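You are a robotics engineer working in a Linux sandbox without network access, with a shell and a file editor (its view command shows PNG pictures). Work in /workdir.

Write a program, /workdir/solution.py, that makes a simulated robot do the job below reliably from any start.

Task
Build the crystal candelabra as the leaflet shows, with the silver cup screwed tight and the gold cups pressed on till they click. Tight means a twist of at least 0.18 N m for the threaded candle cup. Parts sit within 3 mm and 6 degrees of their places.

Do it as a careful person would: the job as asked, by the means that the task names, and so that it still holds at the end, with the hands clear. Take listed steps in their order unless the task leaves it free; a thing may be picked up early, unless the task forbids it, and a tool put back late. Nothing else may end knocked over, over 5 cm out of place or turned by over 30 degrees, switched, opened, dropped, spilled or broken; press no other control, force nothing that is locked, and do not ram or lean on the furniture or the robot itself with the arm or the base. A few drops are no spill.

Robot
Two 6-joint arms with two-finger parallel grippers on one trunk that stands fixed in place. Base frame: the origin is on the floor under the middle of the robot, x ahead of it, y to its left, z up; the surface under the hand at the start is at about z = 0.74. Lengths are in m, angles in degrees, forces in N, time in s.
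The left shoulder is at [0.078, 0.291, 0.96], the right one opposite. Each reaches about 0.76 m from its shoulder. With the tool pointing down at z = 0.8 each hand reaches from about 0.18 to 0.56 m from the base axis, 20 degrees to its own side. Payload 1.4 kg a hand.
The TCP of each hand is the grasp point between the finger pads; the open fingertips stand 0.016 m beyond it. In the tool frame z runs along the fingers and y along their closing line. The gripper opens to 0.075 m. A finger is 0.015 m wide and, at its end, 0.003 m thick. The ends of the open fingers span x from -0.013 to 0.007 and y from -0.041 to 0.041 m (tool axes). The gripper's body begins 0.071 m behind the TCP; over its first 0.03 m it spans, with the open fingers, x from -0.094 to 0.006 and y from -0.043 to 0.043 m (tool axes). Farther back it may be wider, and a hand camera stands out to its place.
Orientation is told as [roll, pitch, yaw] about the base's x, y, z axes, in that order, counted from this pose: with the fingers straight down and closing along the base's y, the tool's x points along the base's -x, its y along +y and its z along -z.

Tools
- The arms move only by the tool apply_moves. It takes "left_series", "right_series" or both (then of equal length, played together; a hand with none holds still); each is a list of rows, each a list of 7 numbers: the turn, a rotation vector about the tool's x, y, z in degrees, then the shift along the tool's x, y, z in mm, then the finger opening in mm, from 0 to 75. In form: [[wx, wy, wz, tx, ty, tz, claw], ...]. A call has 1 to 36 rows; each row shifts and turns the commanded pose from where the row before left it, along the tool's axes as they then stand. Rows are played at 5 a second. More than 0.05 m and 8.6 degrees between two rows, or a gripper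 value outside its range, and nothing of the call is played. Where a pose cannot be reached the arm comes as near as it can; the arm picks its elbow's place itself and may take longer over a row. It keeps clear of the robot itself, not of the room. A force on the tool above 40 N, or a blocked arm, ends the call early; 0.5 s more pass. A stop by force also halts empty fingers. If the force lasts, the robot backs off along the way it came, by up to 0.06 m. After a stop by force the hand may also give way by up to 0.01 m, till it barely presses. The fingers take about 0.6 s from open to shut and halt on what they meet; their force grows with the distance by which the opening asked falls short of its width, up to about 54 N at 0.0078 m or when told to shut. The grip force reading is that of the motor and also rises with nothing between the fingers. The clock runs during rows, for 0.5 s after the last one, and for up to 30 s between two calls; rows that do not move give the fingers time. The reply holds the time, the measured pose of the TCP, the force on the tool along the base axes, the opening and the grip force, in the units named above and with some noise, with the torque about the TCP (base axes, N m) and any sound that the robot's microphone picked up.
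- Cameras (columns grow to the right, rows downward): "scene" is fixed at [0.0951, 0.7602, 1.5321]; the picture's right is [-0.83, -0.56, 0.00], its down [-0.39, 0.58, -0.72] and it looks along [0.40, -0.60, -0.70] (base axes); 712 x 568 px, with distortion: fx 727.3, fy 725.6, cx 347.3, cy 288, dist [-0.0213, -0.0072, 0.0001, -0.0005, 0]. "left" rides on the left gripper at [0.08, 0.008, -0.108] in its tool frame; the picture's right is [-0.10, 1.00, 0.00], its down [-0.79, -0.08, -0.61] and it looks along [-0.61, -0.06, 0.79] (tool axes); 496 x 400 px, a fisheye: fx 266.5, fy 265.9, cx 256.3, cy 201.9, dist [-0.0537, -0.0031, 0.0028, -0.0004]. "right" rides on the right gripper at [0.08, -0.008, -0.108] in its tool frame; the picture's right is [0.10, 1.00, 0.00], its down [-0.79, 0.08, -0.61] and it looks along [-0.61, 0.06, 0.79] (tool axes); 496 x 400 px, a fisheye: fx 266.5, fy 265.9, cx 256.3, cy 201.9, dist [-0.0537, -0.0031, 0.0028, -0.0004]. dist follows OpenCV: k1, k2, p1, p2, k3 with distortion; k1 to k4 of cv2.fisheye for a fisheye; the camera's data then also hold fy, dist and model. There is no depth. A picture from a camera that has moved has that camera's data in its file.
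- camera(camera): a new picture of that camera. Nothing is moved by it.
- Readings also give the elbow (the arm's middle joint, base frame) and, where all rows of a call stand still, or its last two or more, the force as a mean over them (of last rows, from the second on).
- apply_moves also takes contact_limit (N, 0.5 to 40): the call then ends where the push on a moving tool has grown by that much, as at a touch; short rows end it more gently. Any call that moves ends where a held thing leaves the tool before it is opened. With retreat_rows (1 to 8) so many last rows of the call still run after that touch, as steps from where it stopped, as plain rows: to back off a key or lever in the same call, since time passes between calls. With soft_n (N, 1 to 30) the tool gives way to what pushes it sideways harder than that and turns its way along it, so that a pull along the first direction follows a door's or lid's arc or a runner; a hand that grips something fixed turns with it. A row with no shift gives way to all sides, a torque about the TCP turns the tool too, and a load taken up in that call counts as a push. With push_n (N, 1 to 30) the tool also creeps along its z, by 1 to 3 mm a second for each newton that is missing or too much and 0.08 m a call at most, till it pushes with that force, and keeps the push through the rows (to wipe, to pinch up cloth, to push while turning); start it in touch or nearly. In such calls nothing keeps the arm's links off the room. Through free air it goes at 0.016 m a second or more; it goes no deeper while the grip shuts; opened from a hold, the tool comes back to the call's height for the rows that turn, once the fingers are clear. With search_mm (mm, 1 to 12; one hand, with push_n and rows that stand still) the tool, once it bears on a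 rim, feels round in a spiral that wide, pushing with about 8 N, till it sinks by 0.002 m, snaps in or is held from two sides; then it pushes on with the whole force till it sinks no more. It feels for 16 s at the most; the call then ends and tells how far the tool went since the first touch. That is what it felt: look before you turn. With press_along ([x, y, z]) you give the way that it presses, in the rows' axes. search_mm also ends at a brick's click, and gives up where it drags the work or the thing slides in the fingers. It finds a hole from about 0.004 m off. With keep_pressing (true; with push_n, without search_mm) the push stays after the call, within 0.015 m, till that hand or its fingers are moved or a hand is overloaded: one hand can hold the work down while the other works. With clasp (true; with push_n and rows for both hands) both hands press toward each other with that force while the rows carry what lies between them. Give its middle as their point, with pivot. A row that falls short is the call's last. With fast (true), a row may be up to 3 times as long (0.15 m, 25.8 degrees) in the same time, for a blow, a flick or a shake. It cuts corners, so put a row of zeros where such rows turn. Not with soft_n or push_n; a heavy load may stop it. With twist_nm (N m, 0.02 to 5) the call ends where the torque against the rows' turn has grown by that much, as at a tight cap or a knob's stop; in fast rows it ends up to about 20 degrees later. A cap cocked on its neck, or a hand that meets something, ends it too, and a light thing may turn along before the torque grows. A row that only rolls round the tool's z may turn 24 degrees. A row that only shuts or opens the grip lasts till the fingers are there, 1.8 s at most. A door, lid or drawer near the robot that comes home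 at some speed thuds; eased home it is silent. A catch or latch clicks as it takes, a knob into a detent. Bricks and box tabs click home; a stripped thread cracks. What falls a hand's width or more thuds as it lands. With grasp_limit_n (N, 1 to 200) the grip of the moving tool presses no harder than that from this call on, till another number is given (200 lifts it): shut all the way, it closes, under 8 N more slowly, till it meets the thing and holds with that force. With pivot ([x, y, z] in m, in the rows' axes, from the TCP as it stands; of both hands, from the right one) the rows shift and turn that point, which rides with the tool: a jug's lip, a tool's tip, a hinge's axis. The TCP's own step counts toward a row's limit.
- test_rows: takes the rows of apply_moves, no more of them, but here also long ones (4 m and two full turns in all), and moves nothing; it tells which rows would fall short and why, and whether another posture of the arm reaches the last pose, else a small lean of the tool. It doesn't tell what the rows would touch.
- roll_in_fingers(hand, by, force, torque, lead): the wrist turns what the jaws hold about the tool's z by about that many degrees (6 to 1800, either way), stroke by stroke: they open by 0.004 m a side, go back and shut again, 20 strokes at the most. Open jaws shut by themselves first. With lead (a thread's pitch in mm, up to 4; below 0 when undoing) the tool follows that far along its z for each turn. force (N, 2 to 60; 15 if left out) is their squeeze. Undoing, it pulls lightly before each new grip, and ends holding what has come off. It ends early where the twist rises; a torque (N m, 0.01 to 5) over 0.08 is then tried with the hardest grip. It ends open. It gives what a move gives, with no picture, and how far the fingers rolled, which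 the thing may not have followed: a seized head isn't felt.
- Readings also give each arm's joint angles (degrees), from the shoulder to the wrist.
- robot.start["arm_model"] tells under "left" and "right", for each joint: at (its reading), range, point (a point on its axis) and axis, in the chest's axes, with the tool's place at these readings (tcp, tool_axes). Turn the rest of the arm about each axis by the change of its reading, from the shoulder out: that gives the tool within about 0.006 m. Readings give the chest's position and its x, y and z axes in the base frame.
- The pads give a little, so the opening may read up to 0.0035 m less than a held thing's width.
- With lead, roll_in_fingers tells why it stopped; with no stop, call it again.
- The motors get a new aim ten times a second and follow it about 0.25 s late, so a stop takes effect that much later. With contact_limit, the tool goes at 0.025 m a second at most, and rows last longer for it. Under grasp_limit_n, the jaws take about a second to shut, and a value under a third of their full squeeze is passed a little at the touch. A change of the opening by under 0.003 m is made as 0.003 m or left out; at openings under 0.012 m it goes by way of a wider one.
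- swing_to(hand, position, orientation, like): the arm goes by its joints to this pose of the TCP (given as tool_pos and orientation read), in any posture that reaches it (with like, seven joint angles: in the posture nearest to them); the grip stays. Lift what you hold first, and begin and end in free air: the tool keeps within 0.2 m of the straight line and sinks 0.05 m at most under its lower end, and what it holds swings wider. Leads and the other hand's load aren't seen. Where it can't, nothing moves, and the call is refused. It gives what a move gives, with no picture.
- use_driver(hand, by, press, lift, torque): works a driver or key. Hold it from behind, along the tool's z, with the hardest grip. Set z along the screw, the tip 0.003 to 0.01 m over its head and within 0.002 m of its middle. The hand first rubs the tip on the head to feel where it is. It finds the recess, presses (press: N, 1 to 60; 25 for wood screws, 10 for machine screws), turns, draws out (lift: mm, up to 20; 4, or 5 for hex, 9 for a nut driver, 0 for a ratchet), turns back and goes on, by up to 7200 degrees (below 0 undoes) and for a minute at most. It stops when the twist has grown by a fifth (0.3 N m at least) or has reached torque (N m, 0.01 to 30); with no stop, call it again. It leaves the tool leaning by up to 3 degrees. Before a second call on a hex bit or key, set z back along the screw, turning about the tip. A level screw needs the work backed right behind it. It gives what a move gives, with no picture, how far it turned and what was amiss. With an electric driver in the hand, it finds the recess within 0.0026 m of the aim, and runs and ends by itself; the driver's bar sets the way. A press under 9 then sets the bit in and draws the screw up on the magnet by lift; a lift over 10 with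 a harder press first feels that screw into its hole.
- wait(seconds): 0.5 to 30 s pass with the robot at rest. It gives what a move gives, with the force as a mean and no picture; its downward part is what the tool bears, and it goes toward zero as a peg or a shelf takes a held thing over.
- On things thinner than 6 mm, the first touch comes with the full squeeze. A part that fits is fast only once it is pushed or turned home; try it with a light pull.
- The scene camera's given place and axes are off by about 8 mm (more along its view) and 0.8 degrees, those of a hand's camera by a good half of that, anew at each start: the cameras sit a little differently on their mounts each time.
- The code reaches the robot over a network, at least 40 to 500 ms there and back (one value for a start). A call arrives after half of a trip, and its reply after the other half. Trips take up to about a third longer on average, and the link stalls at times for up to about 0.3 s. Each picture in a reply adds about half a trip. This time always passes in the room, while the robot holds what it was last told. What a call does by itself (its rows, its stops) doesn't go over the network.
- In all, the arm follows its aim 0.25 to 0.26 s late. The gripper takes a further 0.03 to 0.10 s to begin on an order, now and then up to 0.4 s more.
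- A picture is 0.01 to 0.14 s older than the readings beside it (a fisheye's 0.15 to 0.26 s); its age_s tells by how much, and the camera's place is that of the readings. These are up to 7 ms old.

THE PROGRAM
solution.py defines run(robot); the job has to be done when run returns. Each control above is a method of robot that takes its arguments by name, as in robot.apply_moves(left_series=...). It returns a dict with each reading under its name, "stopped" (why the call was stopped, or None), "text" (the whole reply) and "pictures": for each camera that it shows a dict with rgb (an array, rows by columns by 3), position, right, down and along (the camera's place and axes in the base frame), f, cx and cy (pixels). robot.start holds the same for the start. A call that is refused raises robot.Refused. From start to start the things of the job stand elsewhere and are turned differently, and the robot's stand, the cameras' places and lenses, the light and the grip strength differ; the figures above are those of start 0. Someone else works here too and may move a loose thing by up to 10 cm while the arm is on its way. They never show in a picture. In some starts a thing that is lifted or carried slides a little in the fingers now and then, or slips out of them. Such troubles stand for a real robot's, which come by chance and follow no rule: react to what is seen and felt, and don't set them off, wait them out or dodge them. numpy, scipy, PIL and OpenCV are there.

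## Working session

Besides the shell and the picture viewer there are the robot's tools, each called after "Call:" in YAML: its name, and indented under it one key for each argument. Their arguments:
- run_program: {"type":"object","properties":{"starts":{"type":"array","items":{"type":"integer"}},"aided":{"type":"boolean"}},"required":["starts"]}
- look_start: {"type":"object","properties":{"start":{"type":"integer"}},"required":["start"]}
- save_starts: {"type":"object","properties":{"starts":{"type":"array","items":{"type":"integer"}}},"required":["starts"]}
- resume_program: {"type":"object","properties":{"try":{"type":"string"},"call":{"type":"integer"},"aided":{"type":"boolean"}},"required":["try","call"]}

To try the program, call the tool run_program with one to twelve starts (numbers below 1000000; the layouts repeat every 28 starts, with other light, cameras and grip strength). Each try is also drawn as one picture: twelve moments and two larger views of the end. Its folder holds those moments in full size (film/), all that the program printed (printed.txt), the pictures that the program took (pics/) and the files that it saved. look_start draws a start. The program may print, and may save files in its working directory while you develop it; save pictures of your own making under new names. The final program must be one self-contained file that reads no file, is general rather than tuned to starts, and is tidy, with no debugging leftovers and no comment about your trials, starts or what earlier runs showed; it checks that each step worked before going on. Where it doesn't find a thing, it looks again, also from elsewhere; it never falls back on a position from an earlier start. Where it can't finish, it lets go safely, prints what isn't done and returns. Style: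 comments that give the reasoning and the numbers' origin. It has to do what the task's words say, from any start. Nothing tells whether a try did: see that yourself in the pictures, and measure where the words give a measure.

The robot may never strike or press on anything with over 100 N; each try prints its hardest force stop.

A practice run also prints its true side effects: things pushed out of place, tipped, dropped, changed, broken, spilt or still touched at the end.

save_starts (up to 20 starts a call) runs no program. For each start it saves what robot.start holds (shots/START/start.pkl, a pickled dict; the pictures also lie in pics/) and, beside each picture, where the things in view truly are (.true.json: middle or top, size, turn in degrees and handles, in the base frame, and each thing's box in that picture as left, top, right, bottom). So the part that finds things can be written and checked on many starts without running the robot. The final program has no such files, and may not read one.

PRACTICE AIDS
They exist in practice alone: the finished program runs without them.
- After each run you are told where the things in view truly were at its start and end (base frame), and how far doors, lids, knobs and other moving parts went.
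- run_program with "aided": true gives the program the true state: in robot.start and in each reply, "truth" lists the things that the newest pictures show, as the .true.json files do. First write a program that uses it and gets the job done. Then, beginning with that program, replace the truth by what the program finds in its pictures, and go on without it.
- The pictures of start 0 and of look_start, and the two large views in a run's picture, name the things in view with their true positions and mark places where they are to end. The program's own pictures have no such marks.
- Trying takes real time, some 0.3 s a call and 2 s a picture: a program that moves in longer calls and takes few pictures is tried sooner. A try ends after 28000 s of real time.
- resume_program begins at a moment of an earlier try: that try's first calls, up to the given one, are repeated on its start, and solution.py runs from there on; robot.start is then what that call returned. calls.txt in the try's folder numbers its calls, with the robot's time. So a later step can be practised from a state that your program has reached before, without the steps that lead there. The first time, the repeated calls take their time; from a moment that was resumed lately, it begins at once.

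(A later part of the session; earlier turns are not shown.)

```bash
cd /workdir; cat src/55_grips.py src/60_rig.py
```

```text
# ======================================================================================
# Choosing grips. Costs are in no unit: up to about 1 is comfortable, 3 is just possible.
# ======================================================================================

SPINS = np.arange(36) * 10 * DEG
# Spots on the pad (x, z in the tool frame, mm) that may bear on a part, and what each costs: the
# nearer to the fingertips, the less pad there is round it.
PAD_SPOTS = (((-2, 1), 0.0), ((0, 6), 0.1), ((1, 9.5), 0.3), ((3, 11.5), 0.6), ((3, 13), 1.2))
# Where each part can be gripped: place (mm), width there (mm), heading of the fingers' plane, and
# whether the part can be put into its seat that way.
HOLDS = {
    FOOT: [((0, 0, 138), 7, 0, True)], LARGE_BALL: [((0, 0, 17), 41, 0, True)], SMALL_BALL: [((0, 0, 15), 35, 0, True)],
    RING: [((0, 0, 8), 27.5, 0, True)], DISH: [((0, 0, 8.5), 53.6, 0, True)], CANDLE: [((0, 0, 66), 20.4, 0, True)],
    DROP: [((0, 0, 52.5), 16, 0, True), ((0, 0, 27), 8.4, 0, False)],
    GOLD_CUP: [((0, 0, 25), 29, 0, True), ((0, 0, 4), 18, 0, False)],
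    SILVER_CUP: [((0, 0, 31), 29, 0, True), ((0, 0, 7), 18, 0, False)],
    CROSS_ARM: [((0, -32, 8), 11, 90, True), ((0, -32, 8), 11, -90, True), ((-32, 0, 8), 11, 0, False), ((-32, 0, 8), 11, 180, False)]}
# Where a part can be pinched just to move it about: from and to which height (mm), its width there (mm),
# and how far from square to its axis the fingers may close (degrees).
PINCHES = {DROP: [(52, 53, 16, 35), (18, 40, 8.4, 50), (27, 36, 8.4, 80)], LARGE_BALL: [(16, 22, 41, 33)],
           SMALL_BALL: [(14, 19, 35, 33)], RING: [(6, 9, 27.5, 15)], DISH: [(7, 9, 53.6, 8)], CANDLE: [(30, 75, 20.4, 25)],
           GOLD_CUP: [(18, 30, 29, 40)], SILVER_CUP: [(24, 36, 29, 40)]}
FLOOR = 1.2 * MM  # how near to the table the open fingertips may be planned

# A way to hold a part: the tool's pose in the part's frame, the place that is gripped and its width, the spot of
# the pads that bears on it, and a cost. The pitch is 0 with the fingers pointing down the part's axis and grows
# as they lean forward. `seats` tells whether the part can be seated that way, `square` whether it is no mere pinch.
Grip = collections.namedtuple("Grip", "tool place width spot cost pitch seats square")
Grip.__hash__, Grip.__eq__ = object.__hash__, object.__eq__
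# A grip at one place: the tool's pose there, the offset from which the hand comes, how far the fingers are
# open, and how much higher than that pose it has to begin for the open fingers to clear the table.
Reach = collections.namedtuple("Reach", "cost arm part grip tool way opening lift")


def square_grip(hold, pitch, spot, cost):
    place, width, heading, seats = hold
    R, place, spot = attitude(heading * DEG, pitch * DEG), np.array(place) * MM, np.array([spot[0], 0, spot[1]]) * MM
    return Grip(Pose(R, place - R @ spot), place, width * MM, spot, cost, pitch, seats, True)


@functools.cache
def grips_of(shape):
    """The grips in which the fingers close on the intended place and the part stays off the palm."""
    def fits(grip):
        gaps = [body.distance(shape.dots).min() for body in gripper("left", grip.tool, grip.width + 2 * MM)]
        return min(gaps[:2]) > 0 and min(gaps[2:]) > 4 * MM

    grips = (square_grip(hold, pitch, *spot) for hold in HOLDS[shape] for pitch in range(-180, 180, 6) for spot in PAD_SPOTS)
    return list(filter(fits, grips))


def strain(arm, q):
    """A cost for postures near a joint's stop or with the elbow nearly straight; inf when out of reach."""
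    slack = np.minimum(arm.model.slack(q), np.nan_to_num(q[..., 2] + 70 * DEG))
    return np.where(slack > 2 * DEG, np.maximum(1 - slack / (14 * DEG), 0) ** 2 * 1.5, np.inf)


def crowding(clear, least=1.5 * MM):
    """A cost for passing close to things."""
    return np.where(clear > least, np.maximum(1 - clear / (9 * MM), 0) ** 2 * 2, np.inf)


def finger_height(tools, opening):
    return np.minimum(*[height(finger) for finger in gripper("left", tools, opening)[:2]])


def ranked(arm, tools, cost, opening, obstacles, kind=None, band=0.0, putting=False):
    """Add to the costs of tool poses what it takes an arm to get there and away.

    Gives (cost, index, offset to come from) for the best pose of each kind, as far as it is within `band`
    of the best of all, cheapest first. Checking for room is slow, so it is done for promising poses only.
    """
    q, kind = arm.joints(tools), np.zeros(len(cost), int) if kind is None else kind
    # The wrist should be turned no further than need be, above all where the work is fine.
    cost = cost + strain(arm, q) + (0.4 if putting else 0.15) * np.nan_to_num(q[:, 4:] ** 2).sum(1)
    todo, best, found = np.nonzero(np.isfinite(cost))[0], np.full(kind.max(initial=0) + 1, np.inf), {}
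    over = [height(body) for body in gripper(arm.hand, tools[todo], opening[todo])]
    cost[todo] += np.where(np.minimum(*over[:2]) > 0.99 * FLOOR, crowding(over[2]) + crowding(over[3] - 2 * MM), np.inf)
    todo, batch = todo[np.argsort(cost[todo])], 60
    while len(todo := todo[cost[todo] < np.minimum(best[kind[todo]], best.min() + band)]):
        some, todo, batch = todo[:batch], todo[batch:], min(2 * batch, 1000)
        cost[some] += crowding(arm.clearance(q[some], obstacles, opening[some], within=9 * MM, table=False))
        some = some[cost[some] < np.minimum(best[kind[some]], best.min() + band)]
        back = -tools.axis[some, None]
        ways = 0 * back + 30 * MM * UP if putting else 40 * MM * unit(np.concatenate([UP + back, 0 * back + UP, back], 1))
        path = arm.joints(tools[some, None, None].shifted(ways[:, :, None] * np.array([0.25, 0.6, 1])[:, None]))
        trip = strain(arm, path)
        ok = np.isfinite(trip)
        gaps = np.broadcast_to(opening[some, None, None], ok.shape)[ok]
        trip[ok] += crowding(arm.clearance(path[ok], obstacles, gaps, within=9 * MM, table=False))
        trip = trip.max(2) + 0.05 * np.arange(ways.shape[1])
        for k, way, total in zip(some, ways[np.arange(len(some)), trip.argmin(1)], cost[some] + 0.5 * trip.min(1)):
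            if total < best[kind[k]]:
                best[kind[k]], found[kind[k]] = total, (total, k, way)
    return sorted(entry for entry in found.values() if entry[0] <= best.min() + band)


def spins_for(part, grips):
    """The turns about a part's own axis at which each grip is worth trying (turns x grips)."""
    if abs(part.pose.axis[2]) > 0.98:
        return SPINS[::18, None] if part.shape is CROSS_ARM else SPINS[:, None]
    # On a part that lies, the fingers close level at just two turns.
    up, across = part.pose.R[2], np.array([grip.tool.R[:, 1] for grip in grips])
    middle = math.atan2(up[1], up[0]) - np.arctan2(across[:, 1], across[:, 0])
    return np.array([middle + (side * 90 + bank) * DEG for side in (1, -1) for bank in (0, -10, 10, -20, 20)])


def reaches(arm, part, costs, obstacles, band=0.0, putting=False):
    """How an arm can grip a part where it is, or is to be put, cheapest first; `costs` maps the grips to try to theirs."""
    grips = list(costs)
    if not grips:
        return []
    spins, kind = (a.ravel() for a in np.broadcast_arrays(spins_for(part, grips), np.arange(len(grips))))
    tools = part.pose @ Pose(about(2, spins), np.zeros(3)) @ Pose.stack([grip.tool for grip in grips])[kind]
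    cost = np.array(list(costs.values()))[kind] + 3 * np.abs(tools.R[:, 2, 1])
    opening = np.minimum(np.array([grip.width for grip in grips])[kind] + (10 if putting else 15) * MM, 75 * MM)
    return [Reach(total, arm, part, grips[kind[k]], tools[k], way, opening[k], 0.0)
            for total, k, way in ranked(arm, tools, cost, opening, obstacles, kind, band, putting)]


def pinch(arm, part, obstacles, random):
    """The best of many random pinches, for a part that lies too far or too near to something for a square grip.

    The fingers may close aslant to the part, which then turns between them, and on a slope; the lower
    fingertip then sweeps the table while the hand comes down.
    """
    rows, best = np.array(PINCHES[part.shape], float), None
    ahead = math.atan2(*(part.middle - arm.model.base.p)[1::-1])
    for round_ in range(7):
        if best and round_ % 2:
            numbers = (chosen + random.normal(0, 0.03, (10000, 8)) * random.uniform(0.2, 1.5, (10000, 1))).clip(0, 0.999)
        elif best and best.cost < 3.5:
            break
        else:
            numbers = random.random((200000, 8))
        row, along, heading, lean, roll, inward, across, spare = numbers.T
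        low, high, width, most = (rows[(row * len(rows)).astype(int)] * [MM, MM, MM, DEG]).T
        heading = (heading - 0.5) * 240 * DEG
        R = attitude(ahead + heading, lean * 62 * DEG, heading + (roll - 0.5) * 280 * DEG)
        skew_, slope = np.abs(np.arcsin(R[:, :, 1] @ part.pose.axis)), np.abs(np.arcsin(R[:, 2, 1]))
        # The spot lies 2 to 12 mm in from the pad's end, and the pad widens from 9 mm there at 45 degrees.
        inward, spare = (2 + 10 * inward**2) * MM, (7 + 11 * spare) * MM
        across = 2 * MM + across * (4 * MM + inward)
        depth = np.minimum.reduce([inward, across, (9 * MM + inward - across) * 0.7])
        spot, place = np.c_[7 * MM - across, 0 * across, 16 * MM - inward], UP * (low + (high - low) * along)[:, None]
        tools = Pose(R, part.pose @ place - apply(R, spot))
        live = np.nonzero((skew_ < most) & (slope < 40 * DEG) & np.isfinite(arm.joints(tools)).all(1))[0]
        live = live[finger_height(tools[live], width[live] - 1 * MM) > 0.5 * MM]
        # A slender part that lies aslant between the pads, which are some 12 mm wide there, needs more room.
        opening = (width + spare + 12 * MM * np.sin(skew_)) / np.cos(skew_) if part.shape is DROP else width + spare
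        opening = np.minimum(opening[live], 75 * MM)
        lift = np.maximum(FLOOR - finger_height(tools[live], opening), 0)
        cost = ((skew_ / (45 * DEG)) ** 2 + (slope / (30 * DEG)) ** 2 + (3 * MM / depth) ** 2 + (8 * MM / spare) ** 2)[live]
        cost[cost > (best.cost if best else np.inf)] = np.inf
        for total, i, way in ranked(arm, tools[live].shifted(UP * lift[:, None]), cost, opening, obstacles):
            if not best or total < best.cost:
                k = live[i]
                grip = Grip(part.pose.inv() @ tools[k], place[k], width[k], spot[k], cost[i], None, False, False)
                best, chosen = Reach(total, arm, part, grip, tools[k], way, opening[i], lift[i]), numbers[k]
    return best


def cheapest(options):
    return min(filter(None, options), key=lambda option: option[0], default=None)


# ======================================================================================
# The robot with what it knows of the table
# ======================================================================================

TALL = (FOOT, CANDLE_BLOCK)  # what an arm could run into if it had been moved


class Part(Body):
    """A thing of the kit."""

    def __init__(self, shape, pose=None, host=None):
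        super().__init__(shape, pose)
        self.host, self.built = host, False  # the thing that bears it, and whether it is in its final place
        self.place, self.fast = None, False  # where that is on the host, and whether it is pressed or screwed on
        self.score, self.misses = 0.35, 0  # how well its edges showed when it was found, and how often it was missed
        self.risen = 0.0  # how much too high it last showed
        self.home = None  # the pose and the host that it had before it was taken or missed
        self.riders = []  # while it is lost: what it bears, and where

    def __str__(self):
        return self.shape.name

    def veil(self):
        """Dots as high as a tall thing stands, over all the places that it may have been moved to (by up to 0.1 m)."""
        top = max((place @ part.shape.hull)[:, 2].max() for part, place in self.riders + [(self, Pose(np.eye(3), 0 * UP))])
        dots = grid(*[np.arange(-0.3, 0.3, 0.015)] * 2, [0]).reshape(-1, 3)
        return dots[norm(dots) < 0.13 + 0.1 * bool(self.riders)] + np.r_[self.pose.p[:2], TABLE + top]


class Rig:
    """The two arms, the things whose places are known, and those that are lost."""

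    def __init__(self, robot):
        self.robot, self.reading = robot, robot.start
        self.arms = {hand: Arm(self, hand) for hand in HANDS}
        self.parts, self.lost, self.clutter, self.heard = [], [], np.zeros((0, 3)), ""
        self.random = np.random.default_rng(0)  # one stream for all searches, so that a second try differs from the first

    def call(self, control, **arguments):
        try:
            self.reading = getattr(self.robot, control)(**arguments)
        except self.robot.Refused as refusal:
            raise Trouble(f"a move was refused ({refusal})") from refusal
        self.heard += str(self.reading.get("heard", ""))
        return self.reading["stopped"]

    def check_hands(self):
        """Carry the held parts along with the hands; fingers that have shut have lost theirs."""
        for arm in self.arms.values():
            if part := arm.held:
                part.pose = arm.tool @ arm.in_hand
                if arm.gap < 3 * MM:
                    arm.held = None
                    self.lose(part)
                    raise Slip(f"the {part} slipped out of the {arm.hand} hand")

    def picture(self, arm):
        data = self.robot.camera(camera=arm.hand)["pictures"][arm.hand]
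        return Picture(data, arm.model, arm.gap, arm.other.bodies(), arm.load)

    def others(self, *parts):
        return [part for part in self.parts if part not in parts]

    def family(self, part):
        """The part with all that sits on it."""
        return [part] + [member for child in self.parts if child.host is part for member in self.family(child)]

    def lose(self, part):
        family = self.family(part)
        part.riders = [(rider, part.pose.inv() @ rider.pose) for rider in family[1:]]
        self.parts, self.lost = self.others(*family), self.lost + [part]

    def regain(self, part, pose, host=None):
        part.pose, part.host = pose, host
        for rider, place in part.riders:
            rider.pose = pose @ place
        self.parts += [part] + [rider for rider, _ in part.riders]
        self.lost.remove(part)
        self.clutter = self.clutter[part.distance(self.clutter) > 15 * MM]

    def obstacles(self, arm=None, but=(), more=()):
        """What stands on the table and, for a given arm, the other arm too."""
        bodies = self.others(*but, *[a.held for a in self.arms.values()]) + list(more)
        if arm:
            bodies += arm.other.bodies() + [part for part in [arm.other.held] if part and part not in but]
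        return Obstacles([self.clutter] + self.veils() + [body.dots() for body in bodies])

    def veils(self):
        return [part.veil() for part in self.lost if part.pose and part.shape in TALL]

    def park(self, arm):
        side = SIDE[arm.hand]
        rest = arm.joints(Pose(attitude(10 * DEG * side, 25 * DEG), [0.33, 0.38 * side, 1.03]))
        if np.abs(arm.q - rest).max() > 3 * DEG:
            arm.follow(arm.route(rest, self.obstacles(arm)))

    def make_way(self, arm, postures):
        """The other arm steps aside if it is in the way of these postures."""
        near = Obstacles([body.dots() for body in arm.other.bodies()])
        if not arm.other.held and min(near.gap(body, 0.03).min() for body in arm.bodies(postures)) < 0.02:
            self.park(arm.other)

    def travel(self, arm, q):
        if np.isfinite(q).all():
            self.make_way(arm, joint_line(arm.q, q, 0.03))
        arm.follow(arm.route(q, self.obstacles(arm)))

    def face(self, arm, spot, merit, far, hiding=(), spots=None, keep_off=()):
        """Take an arm to where its camera sees a spot from some distance; `merit` rates the directions toward the camera."""
        random, count = self.random, 10000
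        out = unit(random.normal(size=(count, 3)))
        out[:, 2] = np.abs(out[:, 2]) * 1.15 - 0.15
        out, distance = unit(out), random.uniform(*far, count)
        # The spot is to lie in the half of the picture that the fingers leave free.
        tilt = about(0, random.uniform(8, 26, count) * DEG) @ about(1, random.uniform(-35, 35, count) * DEG)
        down = unit(np.cross(out, random.normal(size=(count, 3))))
        R = np.stack([np.cross(down, -out), down, -out], -1) @ tilt.swapaxes(1, 2)
        q = arm.joints(Pose(R, spot + out * distance[:, None]) @ arm.model.mount.inv())
        cost = strain(arm, q) - merit(out) + 6 * distance + 0.5 * np.nan_to_num(norm((q - arm.q) * JOINT_LEVERS))
        order = np.argsort(cost)[:np.isfinite(cost).sum()]
        obstacles, spots, failed = self.obstacles(arm, more=keep_off), np.array([spot] if spots is None else spots), []
        for some in (order[first:first + 25] for first in range(0, len(order), 25)):
            for k in some[arm.clearance(q[some], obstacles, cargo=arm.cargo) > 22 * MM]:
                new = len(failed) < 4 and all(norm((q[k] - other) * JOINT_LEVERS) > 0.15 for other in failed)
                if new and hidden(spots, spot + out[k] * distance[k], hiding).mean() < 0.3:
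                    try:
                        return self.travel(arm, q[k])
                    except NoWay:
                        failed.append(q[k])
        raise Trouble(f"the {arm.hand} camera has no view of the work")
```

```bash
cd /workdir; cat src/62_survey.py; 
```

```text
# ======================================================================================
# Taking stock of the table, and looking again for what is missed
# ======================================================================================

# Postures of the left arm (degrees; the right one mirrors them) from which its camera covers its half
# of the table. They were picked to tell as much as can be about the arm's errors, with the hand above
# z = 0.95 (the rod ends at 0.91) and short of the leaflet.
SURVEY = np.array([(-9, -10, 25, 68, 3, -22), (-34, 19, -6, 78, 33, -92), (-30, 33, -30, 72, 14, -106),
                   (8, 49, -48, 67, -1, -110), (-25, 5, 16, 79, -25, -101), (-40, 5, 25, 10, 15, -60),
                   (29, 28, -20, 77, 3, -39), (-4, 22, -10, 78, 0, -26), (-19, 18, -7, 62, 3, 20),
                   (-27, 30, -25, 77, -1, 37), (-45, 12, 5, 30, -5, 10), (-7, 17, 4, 78, 24, 65), (2, 27, -20, 78, 0, 60),
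                   (-29, 51, -52, 48, -2, 110), (1, 42, -38, 56, -1, 110),
                   (33, 28, -22, 70, -23, 89), (37, 7, 10, 65, -36, 77), (41, -33, 41, 59, -23, 46),
                   (30, -15, 45, 10, -45, 50)]) * DEG
# What lies on the table, large things first; the tilts (degrees) in which each is laid out, and those in which it
# can also come to rest after a fall. They follow from the sections.
LARGE = {FOOT: 1, CROSS_ARM: 1, EMPTY_BLOCK: 1, CANDLE_BLOCK: 1}
SMALL = {SMALL_BALL: 1, LARGE_BALL: 2, DISH: 3, DROP: 4, RING: 1, GOLD_CUP: 2, SILVER_CUP: 1}
LAID_OUT = {shape: (0,) for shape in COLOURS} | {DROP: (84.5,), GOLD_CUP: (90,), SILVER_CUP: (90, 74), CANDLE: (90,)}
FALLEN = {DISH: (180,), SMALL_BALL: (81, 47), LARGE_BALL: (75, 43), RING: (90,), GOLD_CUP: (67, 0, 180), SILVER_CUP: (0, 180),
          CANDLE: (0,)}
RESTS = {shape: tilts + FALLEN.get(shape, ()) for shape, tilts in LAID_OUT.items()}
# A find's merit is the score of its fit (less if under 300 pixels of edge show), with some credit for its colours.
# The right thing gets 0.2 to 0.8, a wrong one seldom over 0.15; a likely find is only accepted from close by.
SURE, LIKELY = 0.22, 0.14
LOOKALIKE = {RING: GOLD_CUP, GOLD_CUP: RING}  # alike in colour and width; only the better fit tells them apart


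def overlap(a, b):
    return norm(a.middle - b.middle) < 10 * MM or b.distance(a.dots()).min() < -2.5 * MM


def likeliest(doubts):
    return [spot for _, spot in sorted(doubts, key=lambda doubt: -doubt[0])[:3]]


class Surveyor(Rig):
    """Finds things."""

    def __init__(self, robot):
        super().__init__(robot)
        self.barred = False  # the cells of a chart that lie under wide things other than the kit's

    def look_round(self):
        """Pictures of the whole table."""
        pictures = []
        for arm in self.arms.values():
            self.park(arm.other)
            arm.claw = 75 * MM
            for posture in SURVEY * np.where([1, 0, 0, 0, 1, 1], SIDE[arm.hand], 1):
                if not self.parts or arm.has_room(posture, self.obstacles(arm), 20 * MM):
                    self.travel(arm, posture)
                    pictures.append(self.picture(arm))
        self.park(arm)
        return pictures

    def look_at(self, spot):
        """Steep pictures of a spot on the table from three sides."""
        arm, pictures = self.arms["left" if spot[1] > 0 else "right"], []
        self.park(arm.other)
        for heading in np.array([-60, 180, 60]) * DEG:
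            wish = unit(UP + 0.45 * flat(heading))
            self.face(arm, spot * [1, 1, 0] + UP * TABLE, lambda out: 12 * out @ wish, (0.21, 0.45))
            pictures.append(self.picture(arm))
        return pictures

    def confirm(self, part, pictures, edge=70):
        """Fit a resting part again where it was: True if it is there, False if not, None if too few pixels of edge show."""
        family = self.family(part)
        others, close = self.others(*family), min(norm(picture.camera.p - part.middle) for picture in pictures) < 0.35
        # A part that has been missed before and found again may just show badly from where the hand looks.
        least = max(0.45 * min(part.score, 0.45) * 0.75**part.misses, 0.11)
        # An outstretched arm may hold its camera some millimetres higher or lower than it is thought to.
        for rise, count, margin in ((0, 800, 0), (3 * MM, 3000, 0.04)):
            guess = on_table(family, 3 * MM, 4 * DEG, rise)
            search(guess, pictures, others, count, 1.5)
            fit([guess], pictures, others)
            there = bool(guess.score > least + margin) if guess.seen > edge * len(pictures) else None
            part.risen = guess.free[5] @ guess.state * bool(there)
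            guess.set(guess.state * (guess.free[5] == 0) * bool(there and close))
            if there is not False:
                break
        return there

    def miss(self, part):
        part.home, part.misses = (part.pose, part.host), part.misses + 1
        self.lose(part)

    def mind_tall(self, pictures):
        """Miss the tall things that these pictures show to be gone; returns them."""
        gone = [part for part in self.parts if part.shape in TALL and not part.built and self.confirm(part, pictures, 200) is False]
        for part in gone:
            self.miss(part)
        return gone

    def find(self, chart, rests, rise=0.0):
        """Put lost things where the chart shows them; `rests` maps the shapes to their tilts. Returns the spots in doubt.

        All shapes compete for each spot, the best fit first. What is then still missing gets a second
        round on the rest of the chart.
        """
        finds, tried, doubts = [], set(), []
        for _ in range(2):
            wanted = collections.Counter(part.shape for part in self.lost)
            for shape in [shape for shape in rests if wanted[shape] or wanted[LOOKALIKE.get(shape)]]:
                seeds = [(*seed, tilt) for tilt in rests[shape] for seed in chart.seeds(shape, tilt, wanted[shape] + 4)]
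                for strength, poses, tilt in seeds:
                    key = (shape, tilt, *np.round(poses[0] @ shape.middle, 2))
                    if key not in tried and strength > 0.5 * max(seed[0] for seed in seeds):
                        guess = try_poses(shape, poses, chart.pictures, self.parts, rise)
                        merit = guess.score * min(guess.seen / 300, 1) + 0.3 * (min(strength, 0.8) - 0.6)
                        finds.append((merit, guess.score, guess.bodies[0]))
                        tried.add(key)
            taken, doubts = list(self.parts), []
            for merit, score, body in sorted(finds, key=lambda find: -find[0]):
                if any(overlap(body, other) for other in taken):
                    continue
                taken.append(body)
                close = all(norm(picture.camera.p - body.middle) < 0.34 for picture in chart.pictures)
                for part in [part for part in self.lost if part.shape is body.shape][:1]:
                    if merit > (LIKELY if close else SURE):
                        part.score = score
                        self.regain(part, body.pose)
                        chart.erase(body)
                    else:
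                        doubts.append((merit, body.middle))
        return doubts

    def seek(self, pictures):
        """Look for all that is lost in these pictures, however it may lie; returns the spots in doubt."""
        chart = Chart(pictures, self.parts, self.barred)
        for part in self.parts:
            chart.erase(part, 3 * MM)
        return likeliest(self.find(chart, RESTS))

    def look_near(self, spot):
        """See what has changed round a spot."""
        pictures = self.look_at(spot)
        for part in [part for part in self.parts if not part.host and norm((part.middle - spot)[:2]) < 0.12]:
            if self.confirm(part, pictures) is False:
                self.miss(part)
        self.seek(pictures)
        for part in [part for part in self.lost if part.home and norm((part.home[0].p - spot)[:2]) < 0.15]:
            last = part.pose
            self.regain(part, *part.home)
            if not (there := self.confirm(part, pictures)):
                self.lose(part)
                part.pose, part.home = last, part.home if there is None else None
        for part in [part for part in self.parts if part.host and not part.built and norm((part.middle - spot)[:2]) < 0.12]:
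            if self.confirm(part, pictures) is False:
                self.miss(part)

    def restock(self, spots, thorough=True):
        """Find what is lost: round these spots, then all over the table, then where a small part may hide."""
        for spot in spots:
            if self.lost:
                self.look_near(spot)
        if self.lost and thorough:
            self.restock(self.seek(self.look_round()) + self.nooks(), False)

    def nooks(self):
        return [part.pose @ (end * part.shape.hull.max(0) * [1.2, 0, 0])
                for part in self.parts if part.shape in (EMPTY_BLOCK, CANDLE_BLOCK, FOOT) for end in (1, -1)]

    def level(self, pictures):
        """Turn and lift the arms' frame so that the things found stand on a level table at its stated height."""
        parts = [part for part in self.parts if not part.host]
        if not parts:
            raise Trouble("nothing of the kit is to be seen")
        places, heights = np.array([part.middle for part in parts]), np.array([height(part) for part in parts])
        middle = places.mean(0)
        slopes = np.c_[places[:, 1] - middle[1], middle[0] - places[:, 0], np.ones(len(parts))]
        *tilt, lift = np.linalg.solve(slopes.T @ slopes + np.diag([0.003, 0.003, 0]), -slopes.T @ heights)
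        move = Pose(np.eye(3), np.zeros(3)).turned(turn(np.r_[tilt, 0]), middle).shifted(UP * lift)
        for arm in self.arms.values():
            base = move @ arm.model.base
            arm.model.set(np.r_[arm.model.errors[:18], rotvec(base.R), base.p - arm.model.stated.p])
        for picture in pictures:
            picture.camera, picture.tool = move @ picture.camera, move @ picture.tool
            picture.others = [Body(body.shape, move @ body.pose) for body in picture.others]
        for part in self.parts:
            part.pose = part.pose.shifted(move @ part.middle - part.middle)

    def take_stock(self, pictures):
        """Find the kit, and what else is in the way; returns the spots in doubt."""
        self.lost = [Part(shape) for shape, count in {**LARGE, **SMALL}.items() for _ in range(count)]
        block = next(part for part in self.lost if part.shape is CANDLE_BLOCK)
        block.riders = [(Part(CANDLE, host=block), Pose(np.eye(3), hole * MM)) for hole in CANDLE_HOLES]
        doubts = []
        for shapes, rise in ((LARGE, 4 * MM), (SMALL, 1.5 * MM)):
            doubts += self.find(Chart(pictures, self.parts), {shape: LAID_OUT[shape] for shape in shapes}, rise)
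            self.level(pictures)
        for part in self.parts:
            part.pose = part.pose.shifted(UP * (CANDLE_HOLES[0, 2] * MM * bool(part.host) - height(part)))
            guess, others = on_table([part], 1.5 * MM, 2 * DEG), self.others(part)
            fit([guess], best_views(part, pictures, others, 8), others)
            part.score = guess.score
        chart = Chart(pictures, self.parts)
        for part in self.parts:
            chart.erase(part)
        self.clutter, self.barred = chart.clutter(), chart.wide()
        return likeliest(doubts)

    def survey(self):
        """Calibrate both arms on pictures of the whole table, and find the kit in them."""
        # Until the table has been seen, anything may stand on it as high as the rod, or as the leaflet at the back.
        across = np.arange(-0.75, 0.75, 0.015)
        self.clutter = np.r_[grid(np.arange(0.2, 0.71, 0.015), across, [0.915]).reshape(-1, 3),
                             grid([0.70], across, np.arange(0.93, 1.1, 0.015)).reshape(-1, 3)]
        pictures, calibration = self.look_round(), Calibration({hand: arm.model for hand, arm in self.arms.items()})
        for picture in pictures:
            calibration.add(picture)
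        calibration.solve()
        doubts = self.take_stock(pictures)
        moved = [part.middle for part in self.mind_tall(pictures[-8:])]  # the chart goes by the majority of the pictures
        self.restock(moved + doubts + self.nooks(), bool(self.veils()))
```

```bash
cd /workdir; cat src/64_handle.py; 
```

```text
# ======================================================================================
# Taking parts, passing them from hand to hand and setting them down
# ======================================================================================

SQUEEZE = {FOOT: 60, CROSS_ARM: 60}  # N; 20 holds any of the light parts
SPARE_SPOTS = grid(np.arange(0.28, 0.58, 0.02), np.arange(-0.56, 0.57, 0.02), [0.0]).reshape(-1, 3)


def spun(angles):
    return Pose(about(2, angles), np.zeros(3))


def meetings(giver, tool, width, puts):
    """Ways for the other hand to take over a part that is held at `tool` (in the part's frame): cost, grip, tool pose."""
    hand, found = Obstacles([body.dots() for body in gripper(giver.hand, tool, width + 2 * MM)]), []
    for put in puts[:24]:
        tools = spun(SPINS[::18] if put.part.shape is CROSS_ARM else SPINS) @ put.grip.tool
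        path = Pose.stack([tools[k].shifted(-tools.axis[k] * back * MM) for k in range(len(tools.p)) for back in (0, 8, 18, 32)])
        gaps = [hand.gap(body, 20 * MM).reshape(-1, 4).min(1) for body in gripper(giver.other.hand, path, put.grip.width + 12 * MM)]
        costs = put.cost + 1.5 * crowding(np.minimum(np.minimum(*gaps[:2]), np.minimum(*gaps[2:]) - 10 * MM), 3 * MM)
        found += [(cost, put.grip, tools[k]) for k, cost in enumerate(costs) if np.isfinite(cost)]
    return sorted(found, key=lambda meeting: meeting[0])


class Handler(Surveyor):
    """Moves parts about."""

    def __init__(self, robot):
        super().__init__(robot)
        self.ghost = []  # the candelabra as it is going to stand

    def take(self, reach):
        """Pick a part up, looking on the way whether it is still there and where just."""
        arm, part, planned = reach.arm, reach.part, reach.part.pose
        gripped = reach.tool @ reach.grip.spot

        def tool(offset):
            return reach.tool.shifted(part.pose @ planned.local(gripped) - gripped + UP * (reach.lift + max(part.risen, -1 * MM)) + offset)

        arm.claw, lookout = reach.opening, reach.way + UP * 60 * MM
        for offset in [lookout, reach.way][not arm.has_room(arm.joints(tool(lookout)), self.obstacles(), 8 * MM):]:
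            self.travel(arm, arm.joints(tool(offset)))
            pictures = [self.picture(arm)]
            if self.mind_tall(pictures):
                raise Trouble("something tall has been moved")
            if self.confirm(part, pictures) is False:
                self.miss(part.host or part)
                raise Trouble(f"the {part} is no longer where it was")
        if norm(part.middle - planned @ part.shape.middle) > 7 * MM or norm(part.pose.minus(planned)[:3]) > 9 * DEG:
            raise Trouble(f"the {part} does not lie quite as was thought")
        arm.settle(tool(reach.way / 2), 2 * MM, 1)
        arm.glide(tool(0))
        arm.settle(tool(0), 1.2 * MM)
        for share in np.linspace(0, 1, 1 + math.ceil(reach.lift / (1.5 * MM)))[1:]:
            arm.claw = reach.opening + (reach.grip.width - reach.opening) * share
            arm.glide(tool(-UP * reach.lift * share))
        part.home = part.pose, part.host
        if not self.close_on(arm, part, reach.grip):
            self.lose(part)
            raise Trouble(f"the fingers shut to {arm.gap / MM:.1f} mm on the {part}")
        part.host = None
        up = arm.tool.shifted(UP * 30 * MM)
        arm.glide(up if arm.model.slack(arm.joints(up)) > 0 else arm.tool.shifted(reach.way), load=arm.weight())

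    def close_on(self, arm, part, grip):
        """Shut the fingers; True if they hold the part as was meant."""
        arm.set_claw(0, grasp_limit_n=SQUEEZE.get(part.shape, 20))
        if not (-4 * MM < arm.gap - grip.width < 2.5 * MM if grip.square else arm.gap > 4 * MM):
            return False
        held = arm.tool.inv() @ part.pose
        if arm.gap < grip.width + 10 * MM:
            # The pads square the part up and centre it.
            y, place = np.eye(3)[1], held @ grip.place
            across = held.R @ grip.tool.R[:, 1] if part.shape is CROSS_ARM else unit(y - held.axis * held.axis[1])
            if part.shape is CROSS_ARM:
                place = min([held @ (grip.place * [s, s, 1]) for s in (1, -1)], key=norm)
            held = held.turned(swing(across * np.sign(across[1]), y), place).shifted(-y * place[1])
        arm.held, arm.in_hand, arm.grip, arm.width = part, held, grip, arm.gap
        self.check_hands()
        return True

    def held_guess(self, arm, loose=1.0):
        """The part in the fingers can slide between the pads and swivel about the closing line."""
        sizes = np.r_[1 * DEG, 2 * DEG * loose, 1 * DEG, 1.5 * MM * loose, 0.7 * MM, 1.5 * MM * loose]
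        return Guess([arm.held], np.kron(np.eye(2), arm.tool.R) * sizes, arm.tool @ arm.grip.spot)

    def see_held(self, arm, pictures):
        """Find how the part sits in the fingers; if it does not show where it should, it may have slid far."""
        part, others, both = arm.held, self.others(arm.held), len(pictures) > 1
        # The hand's own camera (the first picture) tells little about how far off the part is. So the other
        # one counts double, and is tried at several distances.
        sight, pictures = unit(part.middle - (arm.tool @ arm.model.mount).p), pictures + pictures[1:]

        def attempt(farther, loose, count):
            part.pose = (arm.tool @ arm.in_hand).shifted(sight * farther * MM)
            search(self.held_guess(arm, loose), pictures, others, count)
            guess = self.held_guess(arm)
            fit([guess], pictures, others, play=2 if both else 0.3)
            return (guess.score - 0.13 - 0.015 * loose) * guess.seen, guess.score, part.pose

        finds = [attempt(farther, 1.5, 800) for farther in (0, 4, -4, 8)] if both else [attempt(0, 1, 600)]
        if max(score for _, score, _ in finds) < (0.4 if both else 0.25):
            finds.append(attempt(0, 4, 4000))
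        _, _, part.pose = max(finds, key=lambda find: find[0])
        arm.in_hand = arm.tool.inv() @ part.pose

    def let_go(self, arm):
        """Let what is under the part take its weight, and open the fingers."""
        if norm(arm.load[:3]) > 1:
            arm.glide(arm.tool, load=arm.weight(0))
        arm.held = None
        arm.set_claw(min(arm.gap + 12 * MM, 75 * MM))

    def back_off(self, arm, far=35 * MM):
        """Draw the open hand out along whichever line leaves most room."""
        tool, obstacles = arm.tool, self.obstacles(arm)
        ways = ways_out(tool) * far
        q = arm.joints(tool.shifted(ways[:, None] * np.array([0.2, 0.45, 0.7, 1])[:, None]))
        reach, room = (arm.model.slack(q) > 0).all(1), np.full(len(ways), -1.0)
        room[reach] = np.log(np.maximum(arm.clearance(q[reach].reshape(-1, 6), obstacles), 1e-4) / 1e-4).reshape(-1, 4).sum(1)
        arm.glide(tool.shifted(ways[np.argmax(room)]), load=NO_LOAD)

    def hand_over(self, giver, puts):
        """Pass the held part to the other hand, which takes it with the grip of one of `puts`."""
        taker, part, random = giver.other, giver.held, self.random
        options = meetings(giver, giver.in_hand.inv(), giver.gap, puts)[:60]
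        if not options:
            raise Trouble(f"no room for a second hand on the {part}")
        # Try the part in many places and attitudes in front of the chest; low ones are better, should it fall.
        count = 40000
        which, place = random.integers(len(options), size=count), random.uniform([0.3, -0.25, 0.84], [0.52, 0.25, 1.08], (count, 3))
        tools = Pose(attitude((-SIDE[taker.hand] * 50 + random.normal(0, 40, count)) * DEG, random.uniform(0, 120, count) * DEG,
                              random.uniform(-120, 120, count) * DEG), place)
        qs = (taker.joints(tools), taker.joints(tools.shifted(-tools.axis * 32 * MM)),
              giver.joints(tools @ Pose.stack([tool for _, _, tool in options])[which].inv() @ giver.in_hand.inv()))
        cost = (np.array([cost for cost, _, _ in options])[which] + 2 * strain(taker, qs[0]) + 2 * strain(taker, qs[1])
                + strain(giver, qs[2]) + 4 * place[:, 2] + 0.1 * np.nan_to_num(qs[0][:, 4:] ** 2 + qs[2][:, 4:] ** 2).sum(1)
                + 0.5 * np.nan_to_num(norm((qs[2] - giver.q) * JOINT_LEVERS)))
        for built in self.parts:
            cost += 0.2 * built.built * (norm(place[:, :2] - built.middle[:2]) < 0.09)
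        obstacles, order = self.obstacles(), np.argsort(cost)[:min(800, np.isfinite(cost).sum())]
        clear = np.minimum(taker.clearance(qs[1][order], obstacles), giver.clearance(qs[2][order], obstacles, cargo=giver.cargo))
        for k in order[clear > 25 * MM]:
            links = Obstacles([body.dots() for body in giver.bodies(qs[2][k])[4:]])
            if taker.clearance(np.array([qs[0][k], qs[1][k]]), links).min() > 20 * MM:
                break
        else:
            raise Trouble(f"no place to hand the {part} over")
        _, grip, local = options[which[k]]
        self.travel(giver, qs[2][k])
        taker.claw, tool = grip.width + 12 * MM, part.pose @ local
        self.travel(taker, taker.joints(tool.shifted(-tool.axis * 32 * MM)))
        self.see_held(giver, [self.picture(giver), self.picture(taker)])
        tool = part.pose @ local
        taker.glide(tool.shifted(-tool.axis * 16 * MM))
        taker.glide(tool)
        taker.settle(tool, 1.2 * MM)
        if not self.close_on(taker, part, grip):
            raise Trouble(f"the second hand shut to {taker.gap / MM:.1f} mm on the {part}")
        giver.held = None
        giver.set_claw(giver.gap + 10 * MM)
        self.back_off(giver)
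        taker.glide(taker.tool, load=taker.weight())
        self.see_held(taker, [self.picture(taker), self.picture(giver)])

    def carry(self, arm, tool):
        """Bring the held part to a pose just over the table: on a straight line and low if there is room."""
        obstacles = self.obstacles()
        for lift in np.array([0, 35, 60]) * MM:
            corners = [arm.tool, arm.tool.shifted(UP * lift), tool.shifted(UP * (lift + 25 * MM))]
            q = np.concatenate([arm.line(a, b) for a, b in zip(corners, corners[1:])])
            if arm.has_room(q[len(q) // 10:], obstacles, 8 * MM) and arm.has_room(q, obstacles, 1.5 * MM):
                self.make_way(arm, q)
                for corner in corners[1 + (not lift):]:
                    arm.glide(corner, 20 * MM)
                break
        else:
            self.travel(arm, arm.joints(tool.shifted(UP * 30 * MM)))
        arm.glide(tool, 6 * MM)
        arm.settle(tool, 1.5 * MM, 2)

    def spot_costs(self, arm):
        """How well suited each spare spot is for the held part: in the open, in easy reach, not far to go."""
        bodies = self.others(arm.held) + self.ghost
        dots = thin_out(np.concatenate([self.clutter] + [body.dots() for body in bodies]), 12 * MM)
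        # A leaning hand needs the more room beside a thing the taller that is.
        room = (cdist(SPARE_SPOTS[:, :2], dots[:, :2]) - np.minimum(0.6 * (dots[:, 2] - TABLE), 60 * MM)).min(1)
        room -= min(arm.held.shape.radius, 40 * MM)
        shoulder = np.hypot(SPARE_SPOTS[:, 0] - 0.06, np.abs(SPARE_SPOTS[:, 1]) - 0.3)
        return (4 * np.maximum(1 - room / (50 * MM), 0) ** 2 + ((shoulder - 0.38) / 0.12) ** 2
                + 2 * norm((SPARE_SPOTS - arm.held.middle)[:, :2]))

    def set_down(self, arm, rests=None, site=None):
        """Put the held part on the table, at a site or a spare spot, resting in one of the given ways or as it can."""
        part, random, count = arm.held, self.random, 20000
        if rests is None:
            rests = [resting(part.shape, tilt * DEG, 0) @ spun(spin) for tilt in RESTS[part.shape]
                     if tilt in (0, *LAID_OUT[part.shape]) for spin in (SPINS if tilt else [0])]
        spots, cost = (SPARE_SPOTS, self.spot_costs(arm)) if site is None else (np.array([site * [1, 1, 0]]), np.zeros(1))
        which = random.choice(np.argsort(cost)[:150], count)
        poses = Pose(about(2, random.uniform(0, 2 * math.pi, count)), spots[which])
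        poses = poses @ Pose.stack(rests)[random.integers(len(rests), size=count)]
        tools, opening = poses @ arm.in_hand.inv(), np.full(count, min(arm.gap + 12 * MM, 75 * MM))
        lift = np.maximum(FLOOR - finger_height(tools, opening), 0.5 * MM)
        cost = cost[which] + (lift / (4 * MM)) ** 2 + 0.5 * np.nan_to_num(norm((arm.joints(tools) - arm.q) * JOINT_LEVERS))
        obstacles, tools = self.obstacles(), tools.shifted(UP * lift[:, None])
        if site is None:
            some = np.argsort(cost + strain(arm, arm.joints(tools)))[:1500]
            cost[np.setdiff1d(np.arange(count), some)] = np.inf
            cost[some] += crowding(self.obstacles(more=self.ghost).gap(Body(part.shape, poses[some]), 20 * MM) - 11 * MM)
        best = ranked(arm, tools, cost, opening, obstacles, putting=True)
        if not best:
            raise Trouble(f"no room to set the {part} down")
        _, k, _ = best[0]
        self.carry(arm, tools[k])
        self.let_go(arm)
        part.pose = poses[k].shifted((part.middle - poses[k] @ part.shape.middle) * [1, 1, 0])
        self.back_off(arm)
        if site is None:  # it may roll
            part.home = part.pose, None
            self.lose(part)

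    def easiest(self, part, obstacles):
        """The cheapest square grip of either hand on a part, if there is one."""
        costs = {grip: grip.cost for grip in grips_of(part.shape)}
        return cheapest(reach for arm in self.arms.values() for reach in reaches(arm, part, costs, obstacles))

    def fetch(self, part):
        """Move a part that lies awkwardly, or in the way, to a spare spot; False if no hand can get hold of it."""
        obstacles = self.obstacles()
        reach = self.easiest(part, obstacles)
        if part.shape in PINCHES and (not reach or reach.cost > 2.5):
            near = min(self.arms.values(), key=lambda arm: norm(arm.model.base.p - part.middle))
            reach = cheapest([reach, pinch(near, part, obstacles, self.random)])
        if not reach:
            return False
        self.take(reach)
        # It is put down just as it lay, so it does not matter how exactly it sits in the fingers.
        lay = part.pose.shifted(np.r_[-part.middle[:2], (reach.tool.p - reach.arm.tool.p)[2]])
        self.set_down(reach.arm, None if part.home[1] else [lay])
        self.restock([part.middle])
        return True
```

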